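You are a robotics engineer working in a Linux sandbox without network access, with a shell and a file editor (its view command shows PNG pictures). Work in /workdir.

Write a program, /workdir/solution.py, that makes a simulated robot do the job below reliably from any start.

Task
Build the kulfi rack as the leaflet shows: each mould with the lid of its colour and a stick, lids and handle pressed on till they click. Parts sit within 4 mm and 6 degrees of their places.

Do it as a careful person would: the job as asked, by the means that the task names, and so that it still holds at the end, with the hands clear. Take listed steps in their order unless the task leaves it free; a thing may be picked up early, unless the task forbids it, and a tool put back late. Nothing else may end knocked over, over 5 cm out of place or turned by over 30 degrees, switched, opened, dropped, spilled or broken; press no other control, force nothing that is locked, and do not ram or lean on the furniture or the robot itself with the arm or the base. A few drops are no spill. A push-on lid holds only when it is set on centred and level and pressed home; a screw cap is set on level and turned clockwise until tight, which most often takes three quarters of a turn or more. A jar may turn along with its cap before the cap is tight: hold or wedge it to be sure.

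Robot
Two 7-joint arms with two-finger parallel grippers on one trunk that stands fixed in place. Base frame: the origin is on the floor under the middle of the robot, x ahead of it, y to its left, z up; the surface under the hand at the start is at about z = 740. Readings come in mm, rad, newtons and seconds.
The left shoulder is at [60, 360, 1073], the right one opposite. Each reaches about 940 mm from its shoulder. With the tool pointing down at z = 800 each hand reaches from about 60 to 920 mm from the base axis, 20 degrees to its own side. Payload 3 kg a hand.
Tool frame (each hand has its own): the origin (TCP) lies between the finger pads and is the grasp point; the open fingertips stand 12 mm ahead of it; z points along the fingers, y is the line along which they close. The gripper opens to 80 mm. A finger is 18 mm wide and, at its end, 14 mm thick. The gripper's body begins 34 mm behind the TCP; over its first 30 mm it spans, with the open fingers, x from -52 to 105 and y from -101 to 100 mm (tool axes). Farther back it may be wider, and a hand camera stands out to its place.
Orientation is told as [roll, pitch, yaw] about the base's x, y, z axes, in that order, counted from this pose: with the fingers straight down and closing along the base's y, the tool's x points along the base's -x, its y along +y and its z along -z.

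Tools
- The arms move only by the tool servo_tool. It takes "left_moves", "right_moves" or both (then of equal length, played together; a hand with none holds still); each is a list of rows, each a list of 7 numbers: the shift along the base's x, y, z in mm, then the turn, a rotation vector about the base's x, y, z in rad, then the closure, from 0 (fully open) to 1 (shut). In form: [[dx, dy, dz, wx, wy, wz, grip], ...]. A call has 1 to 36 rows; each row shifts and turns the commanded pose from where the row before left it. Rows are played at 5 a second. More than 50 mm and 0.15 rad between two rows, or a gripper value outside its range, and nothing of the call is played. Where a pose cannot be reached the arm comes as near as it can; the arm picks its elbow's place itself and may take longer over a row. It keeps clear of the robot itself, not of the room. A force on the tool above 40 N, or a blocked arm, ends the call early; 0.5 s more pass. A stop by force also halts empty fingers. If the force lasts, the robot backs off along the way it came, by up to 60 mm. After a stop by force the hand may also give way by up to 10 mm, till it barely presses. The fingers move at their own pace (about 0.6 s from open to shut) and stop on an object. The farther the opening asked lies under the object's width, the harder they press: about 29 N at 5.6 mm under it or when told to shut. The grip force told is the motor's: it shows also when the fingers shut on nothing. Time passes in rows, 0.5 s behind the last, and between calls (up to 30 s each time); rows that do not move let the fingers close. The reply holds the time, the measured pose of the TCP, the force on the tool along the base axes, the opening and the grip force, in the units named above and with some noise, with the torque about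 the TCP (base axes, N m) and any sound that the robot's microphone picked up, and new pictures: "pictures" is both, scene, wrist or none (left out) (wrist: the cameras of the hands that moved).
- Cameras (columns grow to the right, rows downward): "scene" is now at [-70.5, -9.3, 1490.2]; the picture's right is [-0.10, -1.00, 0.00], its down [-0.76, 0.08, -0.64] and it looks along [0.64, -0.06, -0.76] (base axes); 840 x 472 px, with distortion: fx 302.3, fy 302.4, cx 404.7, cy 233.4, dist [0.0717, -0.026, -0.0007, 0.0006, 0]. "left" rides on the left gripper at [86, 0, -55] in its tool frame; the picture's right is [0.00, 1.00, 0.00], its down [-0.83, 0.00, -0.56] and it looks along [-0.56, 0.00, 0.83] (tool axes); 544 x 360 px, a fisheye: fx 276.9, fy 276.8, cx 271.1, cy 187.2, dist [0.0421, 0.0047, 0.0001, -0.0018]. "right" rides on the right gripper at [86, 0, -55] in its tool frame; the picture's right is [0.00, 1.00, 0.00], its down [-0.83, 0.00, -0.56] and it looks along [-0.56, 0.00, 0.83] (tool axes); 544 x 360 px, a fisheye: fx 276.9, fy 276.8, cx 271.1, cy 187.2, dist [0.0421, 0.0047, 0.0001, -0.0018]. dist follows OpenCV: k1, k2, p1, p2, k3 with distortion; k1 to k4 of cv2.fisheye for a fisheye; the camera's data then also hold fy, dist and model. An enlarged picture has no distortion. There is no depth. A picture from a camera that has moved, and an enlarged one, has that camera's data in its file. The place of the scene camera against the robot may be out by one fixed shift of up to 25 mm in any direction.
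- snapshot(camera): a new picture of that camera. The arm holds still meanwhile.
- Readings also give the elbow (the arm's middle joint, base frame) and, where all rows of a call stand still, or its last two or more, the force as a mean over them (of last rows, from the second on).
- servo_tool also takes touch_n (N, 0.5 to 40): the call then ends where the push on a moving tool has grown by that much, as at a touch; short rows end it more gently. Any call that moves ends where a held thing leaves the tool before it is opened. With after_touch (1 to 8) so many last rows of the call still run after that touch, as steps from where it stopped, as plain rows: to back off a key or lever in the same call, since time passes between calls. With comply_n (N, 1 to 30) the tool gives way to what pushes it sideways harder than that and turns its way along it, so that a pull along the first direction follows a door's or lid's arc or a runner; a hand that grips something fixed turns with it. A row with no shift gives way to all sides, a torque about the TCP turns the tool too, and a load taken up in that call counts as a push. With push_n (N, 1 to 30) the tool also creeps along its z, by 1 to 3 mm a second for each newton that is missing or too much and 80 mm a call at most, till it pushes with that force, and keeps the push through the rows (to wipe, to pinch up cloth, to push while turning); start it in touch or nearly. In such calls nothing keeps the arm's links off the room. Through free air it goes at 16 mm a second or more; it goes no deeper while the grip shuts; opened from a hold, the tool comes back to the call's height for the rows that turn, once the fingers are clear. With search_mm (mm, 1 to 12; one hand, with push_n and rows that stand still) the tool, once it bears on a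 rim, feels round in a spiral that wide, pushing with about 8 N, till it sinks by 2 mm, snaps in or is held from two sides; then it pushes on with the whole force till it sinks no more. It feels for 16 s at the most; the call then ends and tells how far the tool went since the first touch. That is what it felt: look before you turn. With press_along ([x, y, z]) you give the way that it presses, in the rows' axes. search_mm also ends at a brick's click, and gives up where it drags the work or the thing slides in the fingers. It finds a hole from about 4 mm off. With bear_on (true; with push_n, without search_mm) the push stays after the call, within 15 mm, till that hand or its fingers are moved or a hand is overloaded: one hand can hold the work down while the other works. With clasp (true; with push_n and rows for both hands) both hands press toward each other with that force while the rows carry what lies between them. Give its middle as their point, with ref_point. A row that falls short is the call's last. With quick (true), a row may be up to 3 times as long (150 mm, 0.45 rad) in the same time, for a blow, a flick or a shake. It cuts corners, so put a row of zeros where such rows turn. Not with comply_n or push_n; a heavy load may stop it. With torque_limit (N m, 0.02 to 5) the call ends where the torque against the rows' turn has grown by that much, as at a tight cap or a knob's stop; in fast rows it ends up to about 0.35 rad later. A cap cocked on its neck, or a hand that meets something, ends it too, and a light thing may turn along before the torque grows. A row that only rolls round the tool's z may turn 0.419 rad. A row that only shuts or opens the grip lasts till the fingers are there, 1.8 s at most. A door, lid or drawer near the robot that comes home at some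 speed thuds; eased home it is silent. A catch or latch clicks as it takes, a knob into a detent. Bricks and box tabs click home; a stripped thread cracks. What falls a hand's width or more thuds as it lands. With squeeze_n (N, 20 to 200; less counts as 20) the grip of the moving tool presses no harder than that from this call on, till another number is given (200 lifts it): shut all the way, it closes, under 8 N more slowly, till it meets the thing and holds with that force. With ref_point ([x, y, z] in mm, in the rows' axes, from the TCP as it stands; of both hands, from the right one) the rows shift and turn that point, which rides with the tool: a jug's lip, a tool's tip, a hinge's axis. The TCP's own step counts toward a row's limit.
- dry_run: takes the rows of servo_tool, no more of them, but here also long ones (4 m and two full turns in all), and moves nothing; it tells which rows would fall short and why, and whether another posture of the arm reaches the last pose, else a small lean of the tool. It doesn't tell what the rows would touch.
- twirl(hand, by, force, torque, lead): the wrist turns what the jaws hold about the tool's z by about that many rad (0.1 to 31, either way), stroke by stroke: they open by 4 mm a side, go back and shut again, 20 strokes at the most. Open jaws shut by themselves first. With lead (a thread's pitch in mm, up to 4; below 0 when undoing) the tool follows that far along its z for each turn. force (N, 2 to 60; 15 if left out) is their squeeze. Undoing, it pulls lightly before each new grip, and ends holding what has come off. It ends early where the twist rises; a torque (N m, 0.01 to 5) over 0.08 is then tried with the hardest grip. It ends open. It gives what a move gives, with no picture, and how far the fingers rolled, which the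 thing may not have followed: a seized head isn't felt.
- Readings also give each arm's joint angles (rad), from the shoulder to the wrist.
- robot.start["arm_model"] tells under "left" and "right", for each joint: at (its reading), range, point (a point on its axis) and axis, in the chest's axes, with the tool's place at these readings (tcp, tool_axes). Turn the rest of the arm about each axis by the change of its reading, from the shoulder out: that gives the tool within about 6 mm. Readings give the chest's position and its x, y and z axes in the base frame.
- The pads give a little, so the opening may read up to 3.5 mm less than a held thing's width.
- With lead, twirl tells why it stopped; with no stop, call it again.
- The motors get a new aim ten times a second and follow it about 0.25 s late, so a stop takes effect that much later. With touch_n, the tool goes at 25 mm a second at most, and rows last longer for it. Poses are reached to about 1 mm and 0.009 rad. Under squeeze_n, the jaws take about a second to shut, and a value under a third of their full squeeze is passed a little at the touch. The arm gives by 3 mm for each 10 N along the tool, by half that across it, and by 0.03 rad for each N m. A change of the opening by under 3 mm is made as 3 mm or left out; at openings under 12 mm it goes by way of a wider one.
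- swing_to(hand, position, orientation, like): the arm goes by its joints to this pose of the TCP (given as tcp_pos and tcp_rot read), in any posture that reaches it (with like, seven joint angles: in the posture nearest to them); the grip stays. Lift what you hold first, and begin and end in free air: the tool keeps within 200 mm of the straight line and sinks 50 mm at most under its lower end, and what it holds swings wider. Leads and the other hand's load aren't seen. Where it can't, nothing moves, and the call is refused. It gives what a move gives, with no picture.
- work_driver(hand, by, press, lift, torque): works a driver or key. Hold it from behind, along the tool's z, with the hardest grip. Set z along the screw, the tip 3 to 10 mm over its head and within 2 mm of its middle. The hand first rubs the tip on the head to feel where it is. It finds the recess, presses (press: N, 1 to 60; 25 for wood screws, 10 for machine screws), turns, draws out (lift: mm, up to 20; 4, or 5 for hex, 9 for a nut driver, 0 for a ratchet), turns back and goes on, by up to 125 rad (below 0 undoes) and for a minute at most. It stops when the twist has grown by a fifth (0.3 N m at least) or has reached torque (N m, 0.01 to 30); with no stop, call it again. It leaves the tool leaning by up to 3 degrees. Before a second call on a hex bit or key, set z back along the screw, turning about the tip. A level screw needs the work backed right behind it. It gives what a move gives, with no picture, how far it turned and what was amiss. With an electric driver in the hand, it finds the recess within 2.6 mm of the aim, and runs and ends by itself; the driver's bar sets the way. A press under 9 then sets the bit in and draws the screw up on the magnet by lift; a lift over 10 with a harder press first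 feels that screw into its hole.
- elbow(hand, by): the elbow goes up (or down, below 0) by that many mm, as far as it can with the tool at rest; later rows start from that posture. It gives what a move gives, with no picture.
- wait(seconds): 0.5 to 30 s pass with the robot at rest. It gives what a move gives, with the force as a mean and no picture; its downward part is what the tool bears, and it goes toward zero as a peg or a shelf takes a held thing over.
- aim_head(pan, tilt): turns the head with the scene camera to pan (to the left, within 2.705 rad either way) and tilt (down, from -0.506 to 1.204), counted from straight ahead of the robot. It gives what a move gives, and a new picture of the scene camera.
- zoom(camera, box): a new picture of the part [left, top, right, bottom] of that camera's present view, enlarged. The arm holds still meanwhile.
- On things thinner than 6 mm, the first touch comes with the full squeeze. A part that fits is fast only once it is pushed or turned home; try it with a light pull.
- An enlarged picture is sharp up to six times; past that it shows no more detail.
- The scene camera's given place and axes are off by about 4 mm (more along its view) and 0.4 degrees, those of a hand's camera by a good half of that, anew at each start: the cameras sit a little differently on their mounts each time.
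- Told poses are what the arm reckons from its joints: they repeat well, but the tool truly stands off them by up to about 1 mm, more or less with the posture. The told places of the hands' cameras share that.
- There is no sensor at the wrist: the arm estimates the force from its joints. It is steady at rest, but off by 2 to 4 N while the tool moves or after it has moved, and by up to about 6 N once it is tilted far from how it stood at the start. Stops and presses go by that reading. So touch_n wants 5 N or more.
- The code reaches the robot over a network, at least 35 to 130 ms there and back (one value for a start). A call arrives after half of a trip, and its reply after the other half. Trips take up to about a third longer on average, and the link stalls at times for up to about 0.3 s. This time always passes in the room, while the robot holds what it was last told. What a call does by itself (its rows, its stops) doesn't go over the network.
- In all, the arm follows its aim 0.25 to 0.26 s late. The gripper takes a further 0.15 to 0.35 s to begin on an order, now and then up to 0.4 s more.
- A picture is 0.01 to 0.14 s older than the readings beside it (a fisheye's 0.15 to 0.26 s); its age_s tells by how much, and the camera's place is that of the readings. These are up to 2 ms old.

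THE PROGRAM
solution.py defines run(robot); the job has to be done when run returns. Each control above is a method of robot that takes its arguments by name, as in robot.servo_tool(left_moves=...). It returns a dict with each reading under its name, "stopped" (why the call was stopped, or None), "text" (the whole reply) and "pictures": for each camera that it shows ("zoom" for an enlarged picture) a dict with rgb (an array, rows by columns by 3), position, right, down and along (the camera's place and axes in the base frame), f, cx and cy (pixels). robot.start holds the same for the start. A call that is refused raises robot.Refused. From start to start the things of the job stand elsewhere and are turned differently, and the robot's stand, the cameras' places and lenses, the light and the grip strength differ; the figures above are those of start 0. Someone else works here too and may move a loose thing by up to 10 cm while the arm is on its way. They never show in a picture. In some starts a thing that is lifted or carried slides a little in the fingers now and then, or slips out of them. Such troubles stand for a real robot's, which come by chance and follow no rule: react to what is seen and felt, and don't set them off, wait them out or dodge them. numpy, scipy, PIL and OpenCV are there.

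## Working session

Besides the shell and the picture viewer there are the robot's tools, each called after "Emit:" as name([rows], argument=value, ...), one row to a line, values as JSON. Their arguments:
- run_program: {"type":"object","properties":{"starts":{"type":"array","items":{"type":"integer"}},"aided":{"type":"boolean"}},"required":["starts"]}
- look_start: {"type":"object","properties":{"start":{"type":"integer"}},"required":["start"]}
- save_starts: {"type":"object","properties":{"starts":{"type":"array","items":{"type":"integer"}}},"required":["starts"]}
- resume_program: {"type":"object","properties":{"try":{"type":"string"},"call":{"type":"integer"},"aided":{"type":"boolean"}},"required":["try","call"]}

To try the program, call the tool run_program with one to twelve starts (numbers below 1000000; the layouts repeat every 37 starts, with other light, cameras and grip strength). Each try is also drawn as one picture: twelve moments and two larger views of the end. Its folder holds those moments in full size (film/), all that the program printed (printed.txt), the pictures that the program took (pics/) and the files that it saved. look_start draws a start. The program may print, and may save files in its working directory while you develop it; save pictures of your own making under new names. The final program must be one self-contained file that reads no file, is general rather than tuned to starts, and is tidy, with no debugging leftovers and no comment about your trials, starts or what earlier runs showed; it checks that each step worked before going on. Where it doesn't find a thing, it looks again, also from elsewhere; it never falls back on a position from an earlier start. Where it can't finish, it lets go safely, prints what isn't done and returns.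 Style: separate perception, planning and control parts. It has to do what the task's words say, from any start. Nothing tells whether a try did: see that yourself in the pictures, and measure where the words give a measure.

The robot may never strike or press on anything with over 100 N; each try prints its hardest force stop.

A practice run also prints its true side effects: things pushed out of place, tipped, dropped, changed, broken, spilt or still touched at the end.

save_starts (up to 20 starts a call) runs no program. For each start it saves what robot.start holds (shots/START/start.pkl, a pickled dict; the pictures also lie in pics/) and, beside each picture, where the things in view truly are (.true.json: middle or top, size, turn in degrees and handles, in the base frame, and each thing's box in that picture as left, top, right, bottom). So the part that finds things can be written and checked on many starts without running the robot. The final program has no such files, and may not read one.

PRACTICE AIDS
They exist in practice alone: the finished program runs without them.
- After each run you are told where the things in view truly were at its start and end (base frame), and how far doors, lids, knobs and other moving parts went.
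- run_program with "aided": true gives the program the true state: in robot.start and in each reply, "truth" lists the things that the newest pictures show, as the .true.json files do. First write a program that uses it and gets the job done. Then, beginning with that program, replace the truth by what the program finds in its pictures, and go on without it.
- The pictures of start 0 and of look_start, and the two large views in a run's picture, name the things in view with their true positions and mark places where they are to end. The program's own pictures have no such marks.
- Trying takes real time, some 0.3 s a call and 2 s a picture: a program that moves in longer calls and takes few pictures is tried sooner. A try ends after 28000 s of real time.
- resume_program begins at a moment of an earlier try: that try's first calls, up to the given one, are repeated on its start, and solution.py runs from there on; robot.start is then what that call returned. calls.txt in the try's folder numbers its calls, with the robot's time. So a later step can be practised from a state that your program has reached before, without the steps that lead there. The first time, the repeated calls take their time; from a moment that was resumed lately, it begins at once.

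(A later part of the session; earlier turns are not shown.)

```bash
cd /workdir; ls; ls runs | tail -12; grep -n -i "force\|stopped" runs/043_start33/log.txt | head -40
```

```text
__pycache__
build.sh
dev
mont.py
pics
runs
shots
solution.py
src
start0
tab.py
042_start155
042_start156
042_start157
042_start158
043_start0
043_start17
043_start19
043_start2
043_start24
043_start33
043_start4
043_start9
197:  270    #120 r 14 {'touch_n': 9} [657.8 150.8 789.1] [  0.3 -20.7 138.7] F [-0.8  1.3  0.8] gap 18.0 stopped in row 14 (right hand): TOUCH
207:  287    #130 r 5 {'touch_n': 10} [761.8  -8.8 768.5] [ -0.2 -15.    7.7] F [ 0.5  1.8 -1.1] gap 79.9 stopped in row 5 (right hand): TOUCH
278:  451    #186 r 6 {'touch_n': 7} [ 565.6 -218.9  779.6] [  0.2  56.3 169.3] F [ 1.5  3.1 -0.3] gap 17.3 stopped in row 6 (right hand): TOUCH
301:  487    #207 r 13 {'touch_n': 9} [672.4 -92.8 790.2] [ 0.  -7.2 26.3] F [ 1.7  1.7 -0.2] gap 17.7 stopped in row 13 (right hand): TOUCH
376:  639    #270 r 20  [673.3 116.7 850.7] [ -2.2 -67.2   1.8] F [3.8 3.9 2.9] gap 16.7 stopped in row 18 (right hand): the force on the tool passed its limit at 104 N (the readings are from after the stop)
377:  640    #271 r 23 {'touch_n': 8} [673.2 116.8 850.3] [ -2.2 -67.3   2. ] F [ 1.7  4.5 -1. ] gap 16.7 stopped in row 1 (right hand): TOUCH
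425:  715    #304 l 14 {'touch_n': 9} [664.1 145.3 795.1] [  0.1 -42.1 138.6] F [ 0.8  2.5 -1. ] gap 17.0 stopped in row 14 (left hand): TOUCH
1069: 1431    #681 l 13 {'touch_n': 9} [657.3 150.6 792.7] [ -0.2  27.6 -33.5] F [-1.   2.6  0.5] gap 17.7 stopped in row 13 (left hand): TOUCH
1070: 1439    #682 l 3 {'push_n': 12, 'search_mm': 4, 'press_along': [0, 0, -1]} [654.1 151.9 792.6] [ -0.4  26.7 -33.8] F [-2.4  1.7 -1.2] gap 17.7 the left tool went since the first touch: [-3.3, 1.3, 0.0] stopped in row 3 (left hand): it sank and bears again, or is held from two sides
1167: 1590    #754 r 9 {'touch_n': 6} [ 773.  -118.2  857.3] [ 0.  -0.4 44.7] F [ 1.5  2.2 -0.3] gap 4.8 stopped in row 9 (right hand): TOUCH
1251: 1787    #823 r 6 {'touch_n': 7} [ 565.3 -218.8  779.6] [ -0.3  56.1 168. ] F [ 0.9  4.5 -2.3] gap 17.7 stopped in row 6 (right hand): TOUCH
1276: 1825    #846 r 14 {'touch_n': 9} [672.6 -92.8 790.8] [-0.1 -7.  26.1] F [ 1.   1.4 -0.8] gap 17.7 stopped in row 14 (right hand): TOUCH
```

```bash
cd /workdir; wc -l src/*; diff -r dev/src_v42 src | head -300
```

```text
   414 src/a_geometry.py
   305 src/b_fit.py
   304 src/c_find.py
   774 src/d_plan.py
   325 src/e_control.py
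   286 src/f_watch.py
   258 src/g_handle.py
   213 src/h_job.py
  2879 total
diff -r dev/src_v42/d_plan.py src/d_plan.py
244a245,252
>     @functools.cached_property
>     def points(self):
>         return np.vstack([spread(*np.linspace(*box, 7).T) for box in self.boxes])
> 
>     def room_for(self, other, pose):
>         """How far the points of another hand, posed so in the tool's frame, are from this one."""
>         return box_distance(self.boxes, carry(pose, other.points)).min()
> 
288,291c296,314
<     @property
<     def top_grips(self):
<         """The grips that take the part from its top, the straightest first."""
<         return sorted(self.grips, key=lambda grip: grip.pose[2, 2])[:5]
---
>     def takeovers(self, grip, hold):
>         """Yields how the other hand can take a part that is held so, the plainest grips first.
> 
>         Each way is a cost, a grip and the pose of the other tool in the part's frame.
>         """
>         tops = [(top.cost + (lean_of(top.pose @ FINGERS_DOWN) / 0.3) ** 2, top)
>                 for top in self.grips
>                 if not top.passes and plane_gaps(ON_TABLE @ top.pose, top.opening)[1] > 20]
>         for cost, top in sorted(tops, key=lambda entry: entry[0]):
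>             for take in spins(15) @ top.pose:
>                 if (room := grip.room_for(top, hold @ take)) > 6:
>                     room = min(room, top.room_for(grip, np.linalg.inv(hold @ take)))
>                 if room > 6:
>                     yield cost + excess((20 - room) / 4), top, take
> 
>     @functools.cache
>     def likely_takeover(self, grip):
>         """The first takeover, if the part sits a little toward the fingertips as it mostly does."""
>         return next(self.takeovers(grip, make_pose((0, 0, 4)) @ np.linalg.inv(grip.pose)))
298a322,323
> ALL_ROUND = (*range(-140, -69, 14), *range(84, 141, 14))
> POST_WAIST = [(0, -3, 34), (0, 3, 34)]
304c329,330
<     grips_on_axis(POST, 4, 2, 16, 12, 32, BY_THE_FOOT, passes=True)
---
>     grips_on_axis(POST, 4, 2, 16, 12, 28, ALL_ROUND, passes=True, cost=5)
>     + grips_on_axis(POST, 26, 17, 47, 18, 32, ALL_ROUND, passes=True, cost=15)
306c332,335
<     + grips_on_axis(POST, 40, 17, 47, 18, 36, FROM_THE_SIDE, cost=LAST_RESORT),
---
>     + grips_on_axis(POST, 61, 49, 65, 8, 24, range(-56, 57, 14), cost=12)
>     + [grip for aside, turn in itertools.product((0, -4.5, 4.5), (-np.pi / 2, np.pi / 2))
>        for grip in grips_on(POST, make_pose((aside, 0, 34), (turn, 0, 0)), POST_WAIST, 68, 80, [0],
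>                             passes=True, cost=15 + abs(aside))],
449,453c478,479
<         def placer(side, grip):
<             return (OTHER[side], self.kind.top_grips[0]) if grip.passes else (side, grip)
< 
<         def work_out(_, side, grip):
<             plan, (side, grip) = self.taking(side, grip), placer(side, grip)
---
>         def work_out(cost, side, grip):
>             plan = self.taking(side, grip)
456,458c482,485
<             hold, start = plan.hold, plan.pick.tool
<             if plan.grip.passes:
<                 hold, start = np.linalg.inv(grip.pose), make_pose(MEETING) @ FINGERS_DOWN
---
>             cost, hold, start = onward + plan.cost, plan.hold, plan.pick.tool
>             if grip.passes:
>                 side, (more, grip, _) = OTHER[side], self.kind.likely_takeover(grip)
>                 cost, hold, start = cost + more, np.linalg.inv(grip.pose), make_pose(MEETING) @ FINGERS_DOWN
460c487
<                 return replace(plan, cost=onward + plan.cost + place.cost, goal=goal, place=place,
---
>                 return replace(plan, cost=cost + place.cost, goal=goal, place=place,
464c491,494
<         return best_first([(onward + cost + self.least_strain(*placer(*how), goal), *how)
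---
>         def at_goal(side, grip):
>             return 0 if grip.passes else self.least_strain(side, grip, goal)
> 
>         return best_first([(onward + cost + at_goal(*how), *how)
514c544
<                      for tip in range(30, 111, 10)])
---
>                      for tip in range(0, 111, 10)])
517,524c547,549
<     for top_grip in KINDS[load.shape].top_grips:
<         taker = np.vstack([spread(*np.linspace(*box, 7).T) for box in top_grip.boxes])
<         for take in spins(15) @ top_grip.pose:
<             room = box_distance(grip.boxes, carry(load.pose @ take, taker)).min()
<             if room > 5:
<                 costs = strain(side, gives) + strain(OTHER[side], poses @ take)
<                 options += zip(costs + excess((20 - room) / 4), gives, poses @ take,
<                                itertools.repeat(top_grip))
---
>     for cost, top, take in KINDS[load.shape].takeovers(grip, load.pose):
>         costs = cost + strain(side, gives) + strain(OTHER[side], poses @ take)
>         options += zip(costs, gives, poses @ take, itertools.repeat(top))
600,607c625,635
<         kind = KINDS[thing.shape]
<         frames = thing.pose @ kind.spins @ make_pose(kind.grips[0].pose[:3, 3] * UP)
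<         frames = frames[abs(frames[:, 2, 1]) < 0.08][::1 + 3 * (abs(thing.pose[2, 2]) > 0.7)]
<         across = frames[:, None, :3, 1] * np.linspace(-1, 1, 9)[:, None]
<         body = self.read(self.room, frames[:, None, :3, 3] + 85 * across) - 30
<         fingers = self.read(self.clearance,
<                             frames[:, None, :3, 3] + (kind.grips[0].opening / 2 + 7) * across) - 7
<         return max(-np.minimum(body, fingers).min(1).max(), 0)
---
>         kind, rooms = KINDS[thing.shape], []
>         for grip in {grip.width: grip for grip in kind.grips[::-1]}.values():
>             tools = thing.pose @ kind.spins @ grip.pose
>             tools = tools[abs(tools[:, 2, 1]) < 0.08]
>             tools = tools[::1 + len(tools) // 13]
>             centres = carry(thing.pose, grip.pose[:3, 3] * UP)
>             across = tools[:, None, :3, 1] * np.linspace(-1, 1, 9)[:, None]
>             body = self.read(self.room, centres + 85 * across) - 30
>             fingers = self.read(self.clearance, centres + (grip.opening / 2 + 7) * across) - 7
>             rooms += list(np.minimum(body, fingers).min(1))
>         return max(-max(rooms), 0)
```

```bash
cd /workdir; sed -n 305,432p runs/043_start33/log.txt | cut -c1-230
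```

```text
  492    #211 r 2  [672.7 -92.8 838.8] [ 0.  -7.2 26.3] F [ 0.9  1.1 -2.5] gap 35.7
  492  fit163 sees_in_place post q0.81 d [-0.1  0.2  0.4] lean 0.1 dyaw 0.0 ERR [-1.  -1.   0.4] tilt 0
  492 ** RECOVERED in 203 s
  500    #214 r 31  [ 359.7 -460.4 1400.4] [0.  0.4 0.1] F [ 0.3  1.7 -2.3] gap 35.7
  507    #216 l 29  [656.8 150.2 839.4] [  0.2  28.  -34. ] F [ 1.3  1.8 -1.1] gap 50.0
  507  fit164 sight post q0.86 d [0.1 0.8 0. ] lean 0.0 dyaw 0.0 ERR [0.1 0.1 0.2] tilt 0
  509    #218 l 2  [656.8 151.5 839.5] [  0.2  28.  -34. ] F [ 1.2  1.6 -1. ] gap 36.0
  511    #219 l 10 {'touch_n': 10} [656.8 150.7 790.8] [  0.3  28.  -34. ] F [ 1.4  2.2 -0.1] gap 36.0
  512    #220 l 2  [656.9 150.8 790.8] [  0.2  28.  -34. ] F [ 1.4  2.2 -0.2] gap 36.0
  514    #221 l 3  [656.8 151.  790.8] [ -0.2  27.7 -34.2] F [ 1.6  2.4 -0.2] gap 18.0
  516    #222 l 7  [657.4 151.1 838.2] [ -0.1  28.  -34.2] F [ 0.2  2.5 -2.3] gap 18.0
  518    #223 l 8  [723.6 126.8 856.4] [ -0.3  27.7 -34.2] F [ 0.6  1.4 -1.1] gap 18.0
  520    #224 l 7  [721.8 125.9 870.7] [ -0.3  28.  -34.2] F [ 0.3  1.9 -1.6] gap 26.9
  520 ** DROPPED post [-93  64 124]
  520 ** locate post [721.9 125.4 864.1]
  523    #225 wait
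  526    #227 l 12  [702.3 160.  974.8] [  0.3  -0.1 -59.9] F [-0.9  1.  -0.7] gap 79.9
  526  fit165 guess post q0.47 d [ 2.1  1.7 -0. ] lean 0.0 dyaw -0.0 ERR [-18.9  39.8  21.2] tilt 74
  526  fit166 find post q0.34 d [11.1  9.2 -0. ] lean 0.0 dyaw 0.0 ERR [ 8.5  6.6 19. ] tilt 74
  526  fit167 find post q0.49 d [10.8  9.8 -0. ] lean 0.0 dyaw -0.0 ERR [-114.3   63.2   19. ] tilt 74
  526  fit168 find post q0.35 d [-3.5  3.4  0. ] lean 0.0 dyaw -0.0 ERR [ 4.4 18.4 19. ] tilt 74
  526  fit169 find post q0.48 d [-7.7 -8.4 -0. ] lean 0.0 dyaw -0.0 ERR [21.3 20.6 19. ] tilt 74
  526  fit170 find post q0.34 d [-1.3 -0.4  0. ] lean 0.0 dyaw -0.0 ERR [-122.9  -13.5   19. ] tilt 74
  526  fit171 find post q0.48 d [-10.1  -3.   -0. ] lean 0.0 dyaw -0.0 ERR [-96.7  57.4  19. ] tilt 74
  526  fit172 find post q0.65 d [ 2.8 -1.9 -0. ] lean 90.0 dyaw -161.1 ERR [  3.7  -4.5 -14.1] tilt 74
  526  fit173 find post q0.65 d [6.2 1.8 0. ] lean 90.0 dyaw 22.0 ERR [  3.6  -4.3 -14.1] tilt 74
  526  fit174 find post q0.36 d [2.5 1.5 0. ] lean 90.0 dyaw 170.3 ERR [ 20.9   9.4 -14.1] tilt 74
  526  fit175 find post q0.41 d [-4.7 -5.5  0. ] lean 90.0 dyaw -24.6 ERR [ 17.2   5.9 -14.1] tilt 74
  526  fit176 find post q0.49 d [ -1.7 -12.1   0. ] lean 90.0 dyaw -8.6 ERR [-130.2   30.8  -14.1] tilt 74
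  532    #230 l 5  [661.9 143.5 975. ] [  0.3  -0.1 -59.9] F [-0.5  1.5 -0.8] gap 79.9
  532  fit177 inspect post q0.49 d [2.2 0.2 0. ] lean 90.0 dyaw -1.7 ERR [  5.8  -4.1 -14.1] tilt 74
  536    #233 l 16  [703.6 143.4 974.7] [  -0.2   -0.1 -119.8] F [ 0.   3.  -0.6] gap 79.9
  536  fit178 confirm post q0.31 d [ 0.1  0.  -0. ] lean 90.0 dyaw 0.2 ERR [  5.9  -4.1 -14.1] tilt 74
  536  fit179 confirm post q0.77 d [-5.4  4.7 13.9] lean 74.8 dyaw -3.8 ERR [ 0.5  0.7 -0.2] tilt 74
  536 ** located post True [678.4 113.6 762.4] lean 75
  536 ** LANDED post True [-84  19  22] lean 75 dir 287 leaf 93 TRUE [-83  19  23] 74
  536  fit180 sight purple mould q0.87 d [-0.1 -0.2 -0.1] lean 0.0 dyaw -0.0 ERR [0.8 0.5 0.4] tilt 0
  536  fit181 sight base q0.65 d [ 0.8  1.6 -0.5] lean 0.2 dyaw -0.0 ERR [ 0.3  1.1 -0.3] tilt 0
  546    #238 l 29  [ 360.4  459.7 1399.7] [ 0.  -0.2 -0.1] F [ 0.1  0.8 -0.2] gap 79.9
  546 ** TAKE left post w18 r-70:52
  546 STEP left post r-70:52 [678.4 113.6 762.4]
  554    #240 r 36  [663.6  77.6 893.2] [   1.     4.4 -172.5] F [ 1.2  0.7 -0.3] gap 49.6
  557    #241 r 10  [686.  116.1 826.5] [   0.9    4.9 -159.2] F [ 0.3  1.3 -0.3] gap 49.6
  557  fit182 sight post q0.73 d [-0.2 -0.8  0.1] lean 74.8 dyaw -0.0 ERR [ 0.3 -0.2 -0.1] tilt 74
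  559    #243 r 4  [685.9 115.1 793.6] [   0.9    4.9 -159.2] F [1.5 1.9 0.5] gap 32.0
  561    #244 r 6 {'touch_n': 10} [685.8 115.  766.8] [   0.9    4.9 -159.2] F [1.7 1.6 0.5] gap 32.0
  562    #245 r 2  [685.9 114.9 767. ] [   0.9    4.9 -159.2] F [2.  1.4 0.2] gap 32.0
  563    #246 r 2  [685.9 114.9 767. ] [   0.9    4.9 -159.2] F [1.9 1.6 0.4] gap 32.0
  564    #247 r 2  [684.9 115.8 766.9] [   0.9    4.9 -159.2] F [ 2.   0.9 -0.4] gap 32.0
  565    #248 r 3  [684.9 116.  766.9] [   0.9    4.9 -159.2] F [ 2.7  1.5 -0.1] gap 16.7
  567    #249 r 7  [685.6 115.4 814.7] [   0.9    4.9 -159.2] F [ 1.4  1.7 -0.9] gap 16.7
  567 ** STEP HANDOVER
  567 ** untwist right [  31.9   61.1    9.3   62.5  -13.    52.9 -157.2]
  570    #250 r 13  [ 684.3  114.6 1104. ] [   1.     4.7 -159.2] F [ 0.9  1.9 -0.9] gap 16.7 right hand out of reach, approached as far as the arm can: row 10 (row 10: the arm is stretched; short by 5.0 mm and 0.0 rad)
  574    #251 r 17  [ 449.2 -219.3 1139.5] [   0.9    4.9 -159.2] F [ 1.1  1.8 -2. ] gap 16.7
  579    #252 swing_to
  579  fit183 measure_hold post q0.75 d [-0.7 -0.   0.6] lean 69.5 dyaw -0.0 ERR [-0.9 -0.1  0.1] tilt 70
  579  fit184 measure_hold post q0.76 d [-1.3 -0.   0.9] lean 69.9 dyaw -0.9 ERR [-1.5 -0.1  0.4] tilt 70
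  590    #256 r 31  [ 467.7    0.4 1179.3] [ -9.5 -60.7  68.2] F [1.4 3.1 0.1] gap 16.7
  591    #257 r 2  [ 467.7    0.5 1179.3] [ -9.5 -60.7  68.2] F [1.5 3.  0.2] gap 16.7
  598    #258 l 36  [ 448.3  141.3 1301.8] [  3.7 -16.8 -90.9] F [-1.4  1.8 -0.6] gap 24.1
  603    #259 l 19  [ 478.1   35.3 1269.3] [   5.4  -22.5 -121.8] F [ 0.2  2.6 -0.2] gap 24.1
  606    #260 l 13 {'touch_n': 10} [ 469.5   10.3 1209.6] [   5.4  -22.5 -121.8] F [0.8 3.5 0.3] gap 24.1
  607    #261 l 2  [ 469.7   10.5 1210. ] [   5.4  -22.5 -121.8] F [0.8 3.5 0.2] gap 24.1
  608    #262 l 3  [ 470.    10.4 1209.9] [   5.4  -22.5 -121.7] F [1.8 3.2 0.2] gap 15.6
  610    #263 l 3  [ 470.    10.5 1209.7] [   5.4  -22.5 -121.7] F [0.9 3.5 0.2] gap 23.8
  612    #264 l 9  [ 478.1   34.8 1270.1] [   5.4  -22.5 -121.7] F [-0.6  2.9  0. ] gap 23.8
  619    #266 l 29  [ 360.1  459.6 1399.9] [-0.1  0.  -0.2] F [ 0.4  0.8 -0.5] gap 23.8
  626    #268 r 33  [ 359.7 -460.2 1400.5] [0.2 0.  0. ] F [ 1.4  3.4 -2.8] gap 16.7
  626 ** left post: the fingers closed to 16 mm, not on the post
  635    #269 r 36  [ 636.    45.9 1014.7] [  0.4 -61.7  -0.5] F [ 1.4  3.4 -1.7] gap 16.7
  639    #270 r 20  [673.3 116.7 850.7] [ -2.2 -67.2   1.8] F [3.8 3.9 2.9] gap 16.7 stopped in row 18 (right hand): the force on the tool passed its limit at 104 N (the readings are from after the stop)
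  640    #271 r 23 {'touch_n': 8} [673.2 116.8 850.3] [ -2.2 -67.3   2. ] F [ 1.7  4.5 -1. ] gap 16.7 stopped in row 1 (right hand): TOUCH
  641    #272 r 3  [673.1 115.7 850.1] [ -2.2 -67.8   2. ] F [1.8 3.6 0.2] gap 31.6
  644    #273 r 12  [ 672.7  116.1 1130.2] [ -2.2 -67.8   2. ] F [ 1.9  3.5 -1.1] gap 31.6
  644 ** locate post [678.8 116.9 855.6]
  647    #274 wait
  647 ** untwist right [-83.7 -48.4 107.4  99.4 -23.1  10.9  75.2]
  648    #275 r 2  [ 672.7  116.1 1130.1] [ -2.2 -67.8   2. ] F [ 1.7  3.5 -1.3] gap 31.6
  654    #276 r 17  [ 450.  -220.6 1140. ] [ -2.2 -67.8   2. ] F [ 2.1  5.  -0.4] gap 31.6
  657    #277 swing_to
  662    #279 r 19  [647.6  91.6 974.5] [ 0.1  0.2 39.5] F [ 1.4  1.8 -0.8] gap 79.9
  662  fit185 guess post q0.18 d [-7.3 -9.5  0. ] lean 2.3 dyaw 0.0 ERR [-48.9 -18.7 103.6] tilt 103
  662  fit186 find post q0.30 d [2.1 0.6 0. ] lean 0.0 dyaw 0.0 ERR [-8.6 -6.  30. ] tilt 103
  662  fit187 find post q0.26 d [-11.   -0.2  -0. ] lean 0.0 dyaw 0.0 ERR [-0.7 -3.3 30. ] tilt 103
  662  fit188 find post q0.39 d [ 0.4  1.1 -0. ] lean 0.0 dyaw 0.0 ERR [-167.8   22.5   30. ] tilt 103
  662  fit189 find post q0.33 d [-2.4 10.8  0. ] lean 0.0 dyaw 0.0 ERR [-23.6 -13.3  30. ] tilt 103
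  662  fit190 find post q0.25 d [ -1.6 -12.    0. ] lean 0.0 dyaw 0.0 ERR [-211.8   23.3   30. ] tilt 103
  662  fit191 find post q0.20 d [ -6.6 -11.6  -0. ] lean 0.0 dyaw -0.0 ERR [-31.3  -0.8  30. ] tilt 103
  662  fit192 find post q0.42 d [-2.4  0.7 -0. ] lean 90.0 dyaw 9.6 ERR [ 4.4  1.1 -3.1] tilt 103
  662  fit193 find post q0.43 d [-5.6 -0.9 -0. ] lean 90.0 dyaw 0.2 ERR [-2.3 -0.5 -3.1] tilt 103
  662  fit194 find post q0.45 d [-10.3  -3.9   0. ] lean 90.0 dyaw 27.6 ERR [-21.  -14.   -3.1] tilt 103
  662  fit195 find post q0.35 d [-9.1  7.3 -0. ] lean 90.0 dyaw -19.3 ERR [-23.3  14.6  -3.1] tilt 103
  662  fit196 find post q0.34 d [-5.9 -2.  -0. ] lean 90.0 dyaw 155.6 ERR [-20.1   8.9  -3.1] tilt 103
  662  fit197 find post q0.37 d [ 6.3  9.1 -0. ] lean 90.0 dyaw -12.8 ERR [-11.4  -8.1  -3.1] tilt 103
  668    #282 r 8  [659.6  26.4 974.5] [ 0.3 -0.1 60. ] F [ 1.3  1.6 -1.2] gap 79.9
  668  fit198 inspect post q0.38 d [0.5 1.3 0. ] lean 90.0 dyaw -9.9 ERR [-1.7  0.8 -3.1] tilt 103
  676    #285 r 30  [ 360.7 -459.9 1400.5] [0.2 0.  0. ] F [ 1.1  2.3 -1.5] gap 79.9
  683    #287 l 27  [697.8 161.1 975. ] [ -0.4  -0.1 -60.2] F [-1.2  1.4 -0.6] gap 79.9
  683  fit199 confirm post q0.30 d [ 0. -0. -0.] lean 90.0 dyaw 0.3 ERR [-1.7  0.8 -3.1] tilt 103
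  683  fit200 confirm post q0.53 d [-0.7 -1.6  2.4] lean 77.9 dyaw 5.1 ERR [-2.4 -0.8 -0.7] tilt 103
  683 ** located post True [717.6 125.2 750.9] lean 78
  683 ** LANDED post True [-92  58  11] lean 78 dir 280 leaf 53 TRUE [-92  60  12] 103
  683  fit201 sight base q0.83 d [-0.3 -0.6 -0.2] lean 0.2 dyaw -0.0 ERR [-0.   0.4 -0.5] tilt 0
  683 ** TAKE left post w18 l-42:55
  683 STEP left post l-42:55 [717.6 125.2 750.9]
  692    #291 l 28  [712.2 123.5 821.6] [  -0.6   35.9 -167. ] F [-1.2  1.6 -0.9] gap 49.6
  692  fit202 sight post q0.55 d [-1.1  0.3  0. ] lean 77.9 dyaw 0.2 ERR [-3.4 -0.5 -0.7] tilt 103
  694    #293 l 4  [711.2 123.8 784.2] [  -0.6   35.9 -167. ] F [-1.1  1.5 -0.6] gap 35.7
  696    #294 l 5 {'touch_n': 10} [711.2 124.6 761.8] [  -0.6   35.9 -167. ] F [-0.4  2.2 -0.4] gap 35.7
  697    #295 l 2  [711.1 124.4 761.9] [  -0.6   35.9 -167. ] F [-0.3  2.2 -0.6] gap 35.7
  698    #296 l 3  [711.1 124.4 761.9] [  -0.6   35.9 -167. ] F [-0.2  2.3 -0.5] gap 17.0
  700    #297 l 7  [710.7 124.6 809.6] [  -0.6   35.9 -167. ] F [-0.2  2.1 -1. ] gap 17.0
  708    #299 l 33  [665.  145.4 836.5] [  0.1 -41.9 138.2] F [ 1.   3.3 -0.7] gap 17.0
  708  fit203 measure_hold post q0.48 d [ 1.1 -0.9 -0.4] lean 0.3 dyaw -0.0 ERR [ 0.3 -0.4  3.4] tilt 180
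  708  fit204 measure_hold post q0.50 d [ 1.5 -1.3 -0.4] lean 0.4 dyaw -0.2 ERR [ 0.7 -0.8  3.4] tilt 180
  708  fit205 sight base q0.82 d [ 0.8 -0.5  0.3] lean 0.2 dyaw 0.1 ERR [ 0.8 -0.1 -0.3] tilt 0
  710    #301 l 3  [663.2 145.7 813.4] [  0.2 -42.1 138.5] F [ 0.5  2.1 -0.3] gap 17.0
  711    #302 l 2  [664.4 145.7 814.4] [  0.1 -42.  138.6] F [ 0.9  2.1 -0.3] gap 17.0
  712    #303 l 2  [664.4 145.7 814.4] [  0.1 -42.  138.5] F [ 0.8  2.1 -0.3] gap 17.0
  715    #304 l 14 {'touch_n': 9} [664.1 145.3 795.1] [  0.1 -42.1 138.6] F [ 0.8  2.5 -1. ] gap 17.0 stopped in row 14 (left hand): TOUCH
  733    #305 l 3 {'push_n': 12, 'search_mm': 4, 'press_along': [0, 0, -1]} [664.3 142.2 794.9] [  0.5 -42.4 139.5] F [-0.5  0.6  6.8] gap 17.0 the left tool went since the first touch: [-0.3, -3.1, -0.1]
  734    #306 l 2  [664.3 142.4 794.9] [  0.5 -42.2 139.5] F [2.2 1.4 4.9] gap 17.0
  736    #307 l 3  [664.2 142.6 794.9] [  0.5 -42.2 139.5] F [ 0.8  3.2 -1.7] gap 36.0
  738    #308 l 7  [663.6 143.2 836.1] [  0.6 -42.2 139.5] F [-0.3  2.7 -1.3] gap 36.0
  738    #309 l 2  [664.  143.1 843.9] [  0.2 -42.4 139.5] F [ 0.2  2.2 -1.2] gap 36.0
  738  fit206 sees_in_place post q0.30 d [ 2.6  0.  -0.8] lean 0.8 dyaw 0.0 ERR [-5.4  1.7  0.2] tilt 158
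  738 ** locate post [658.1 150.3 784. ]
```

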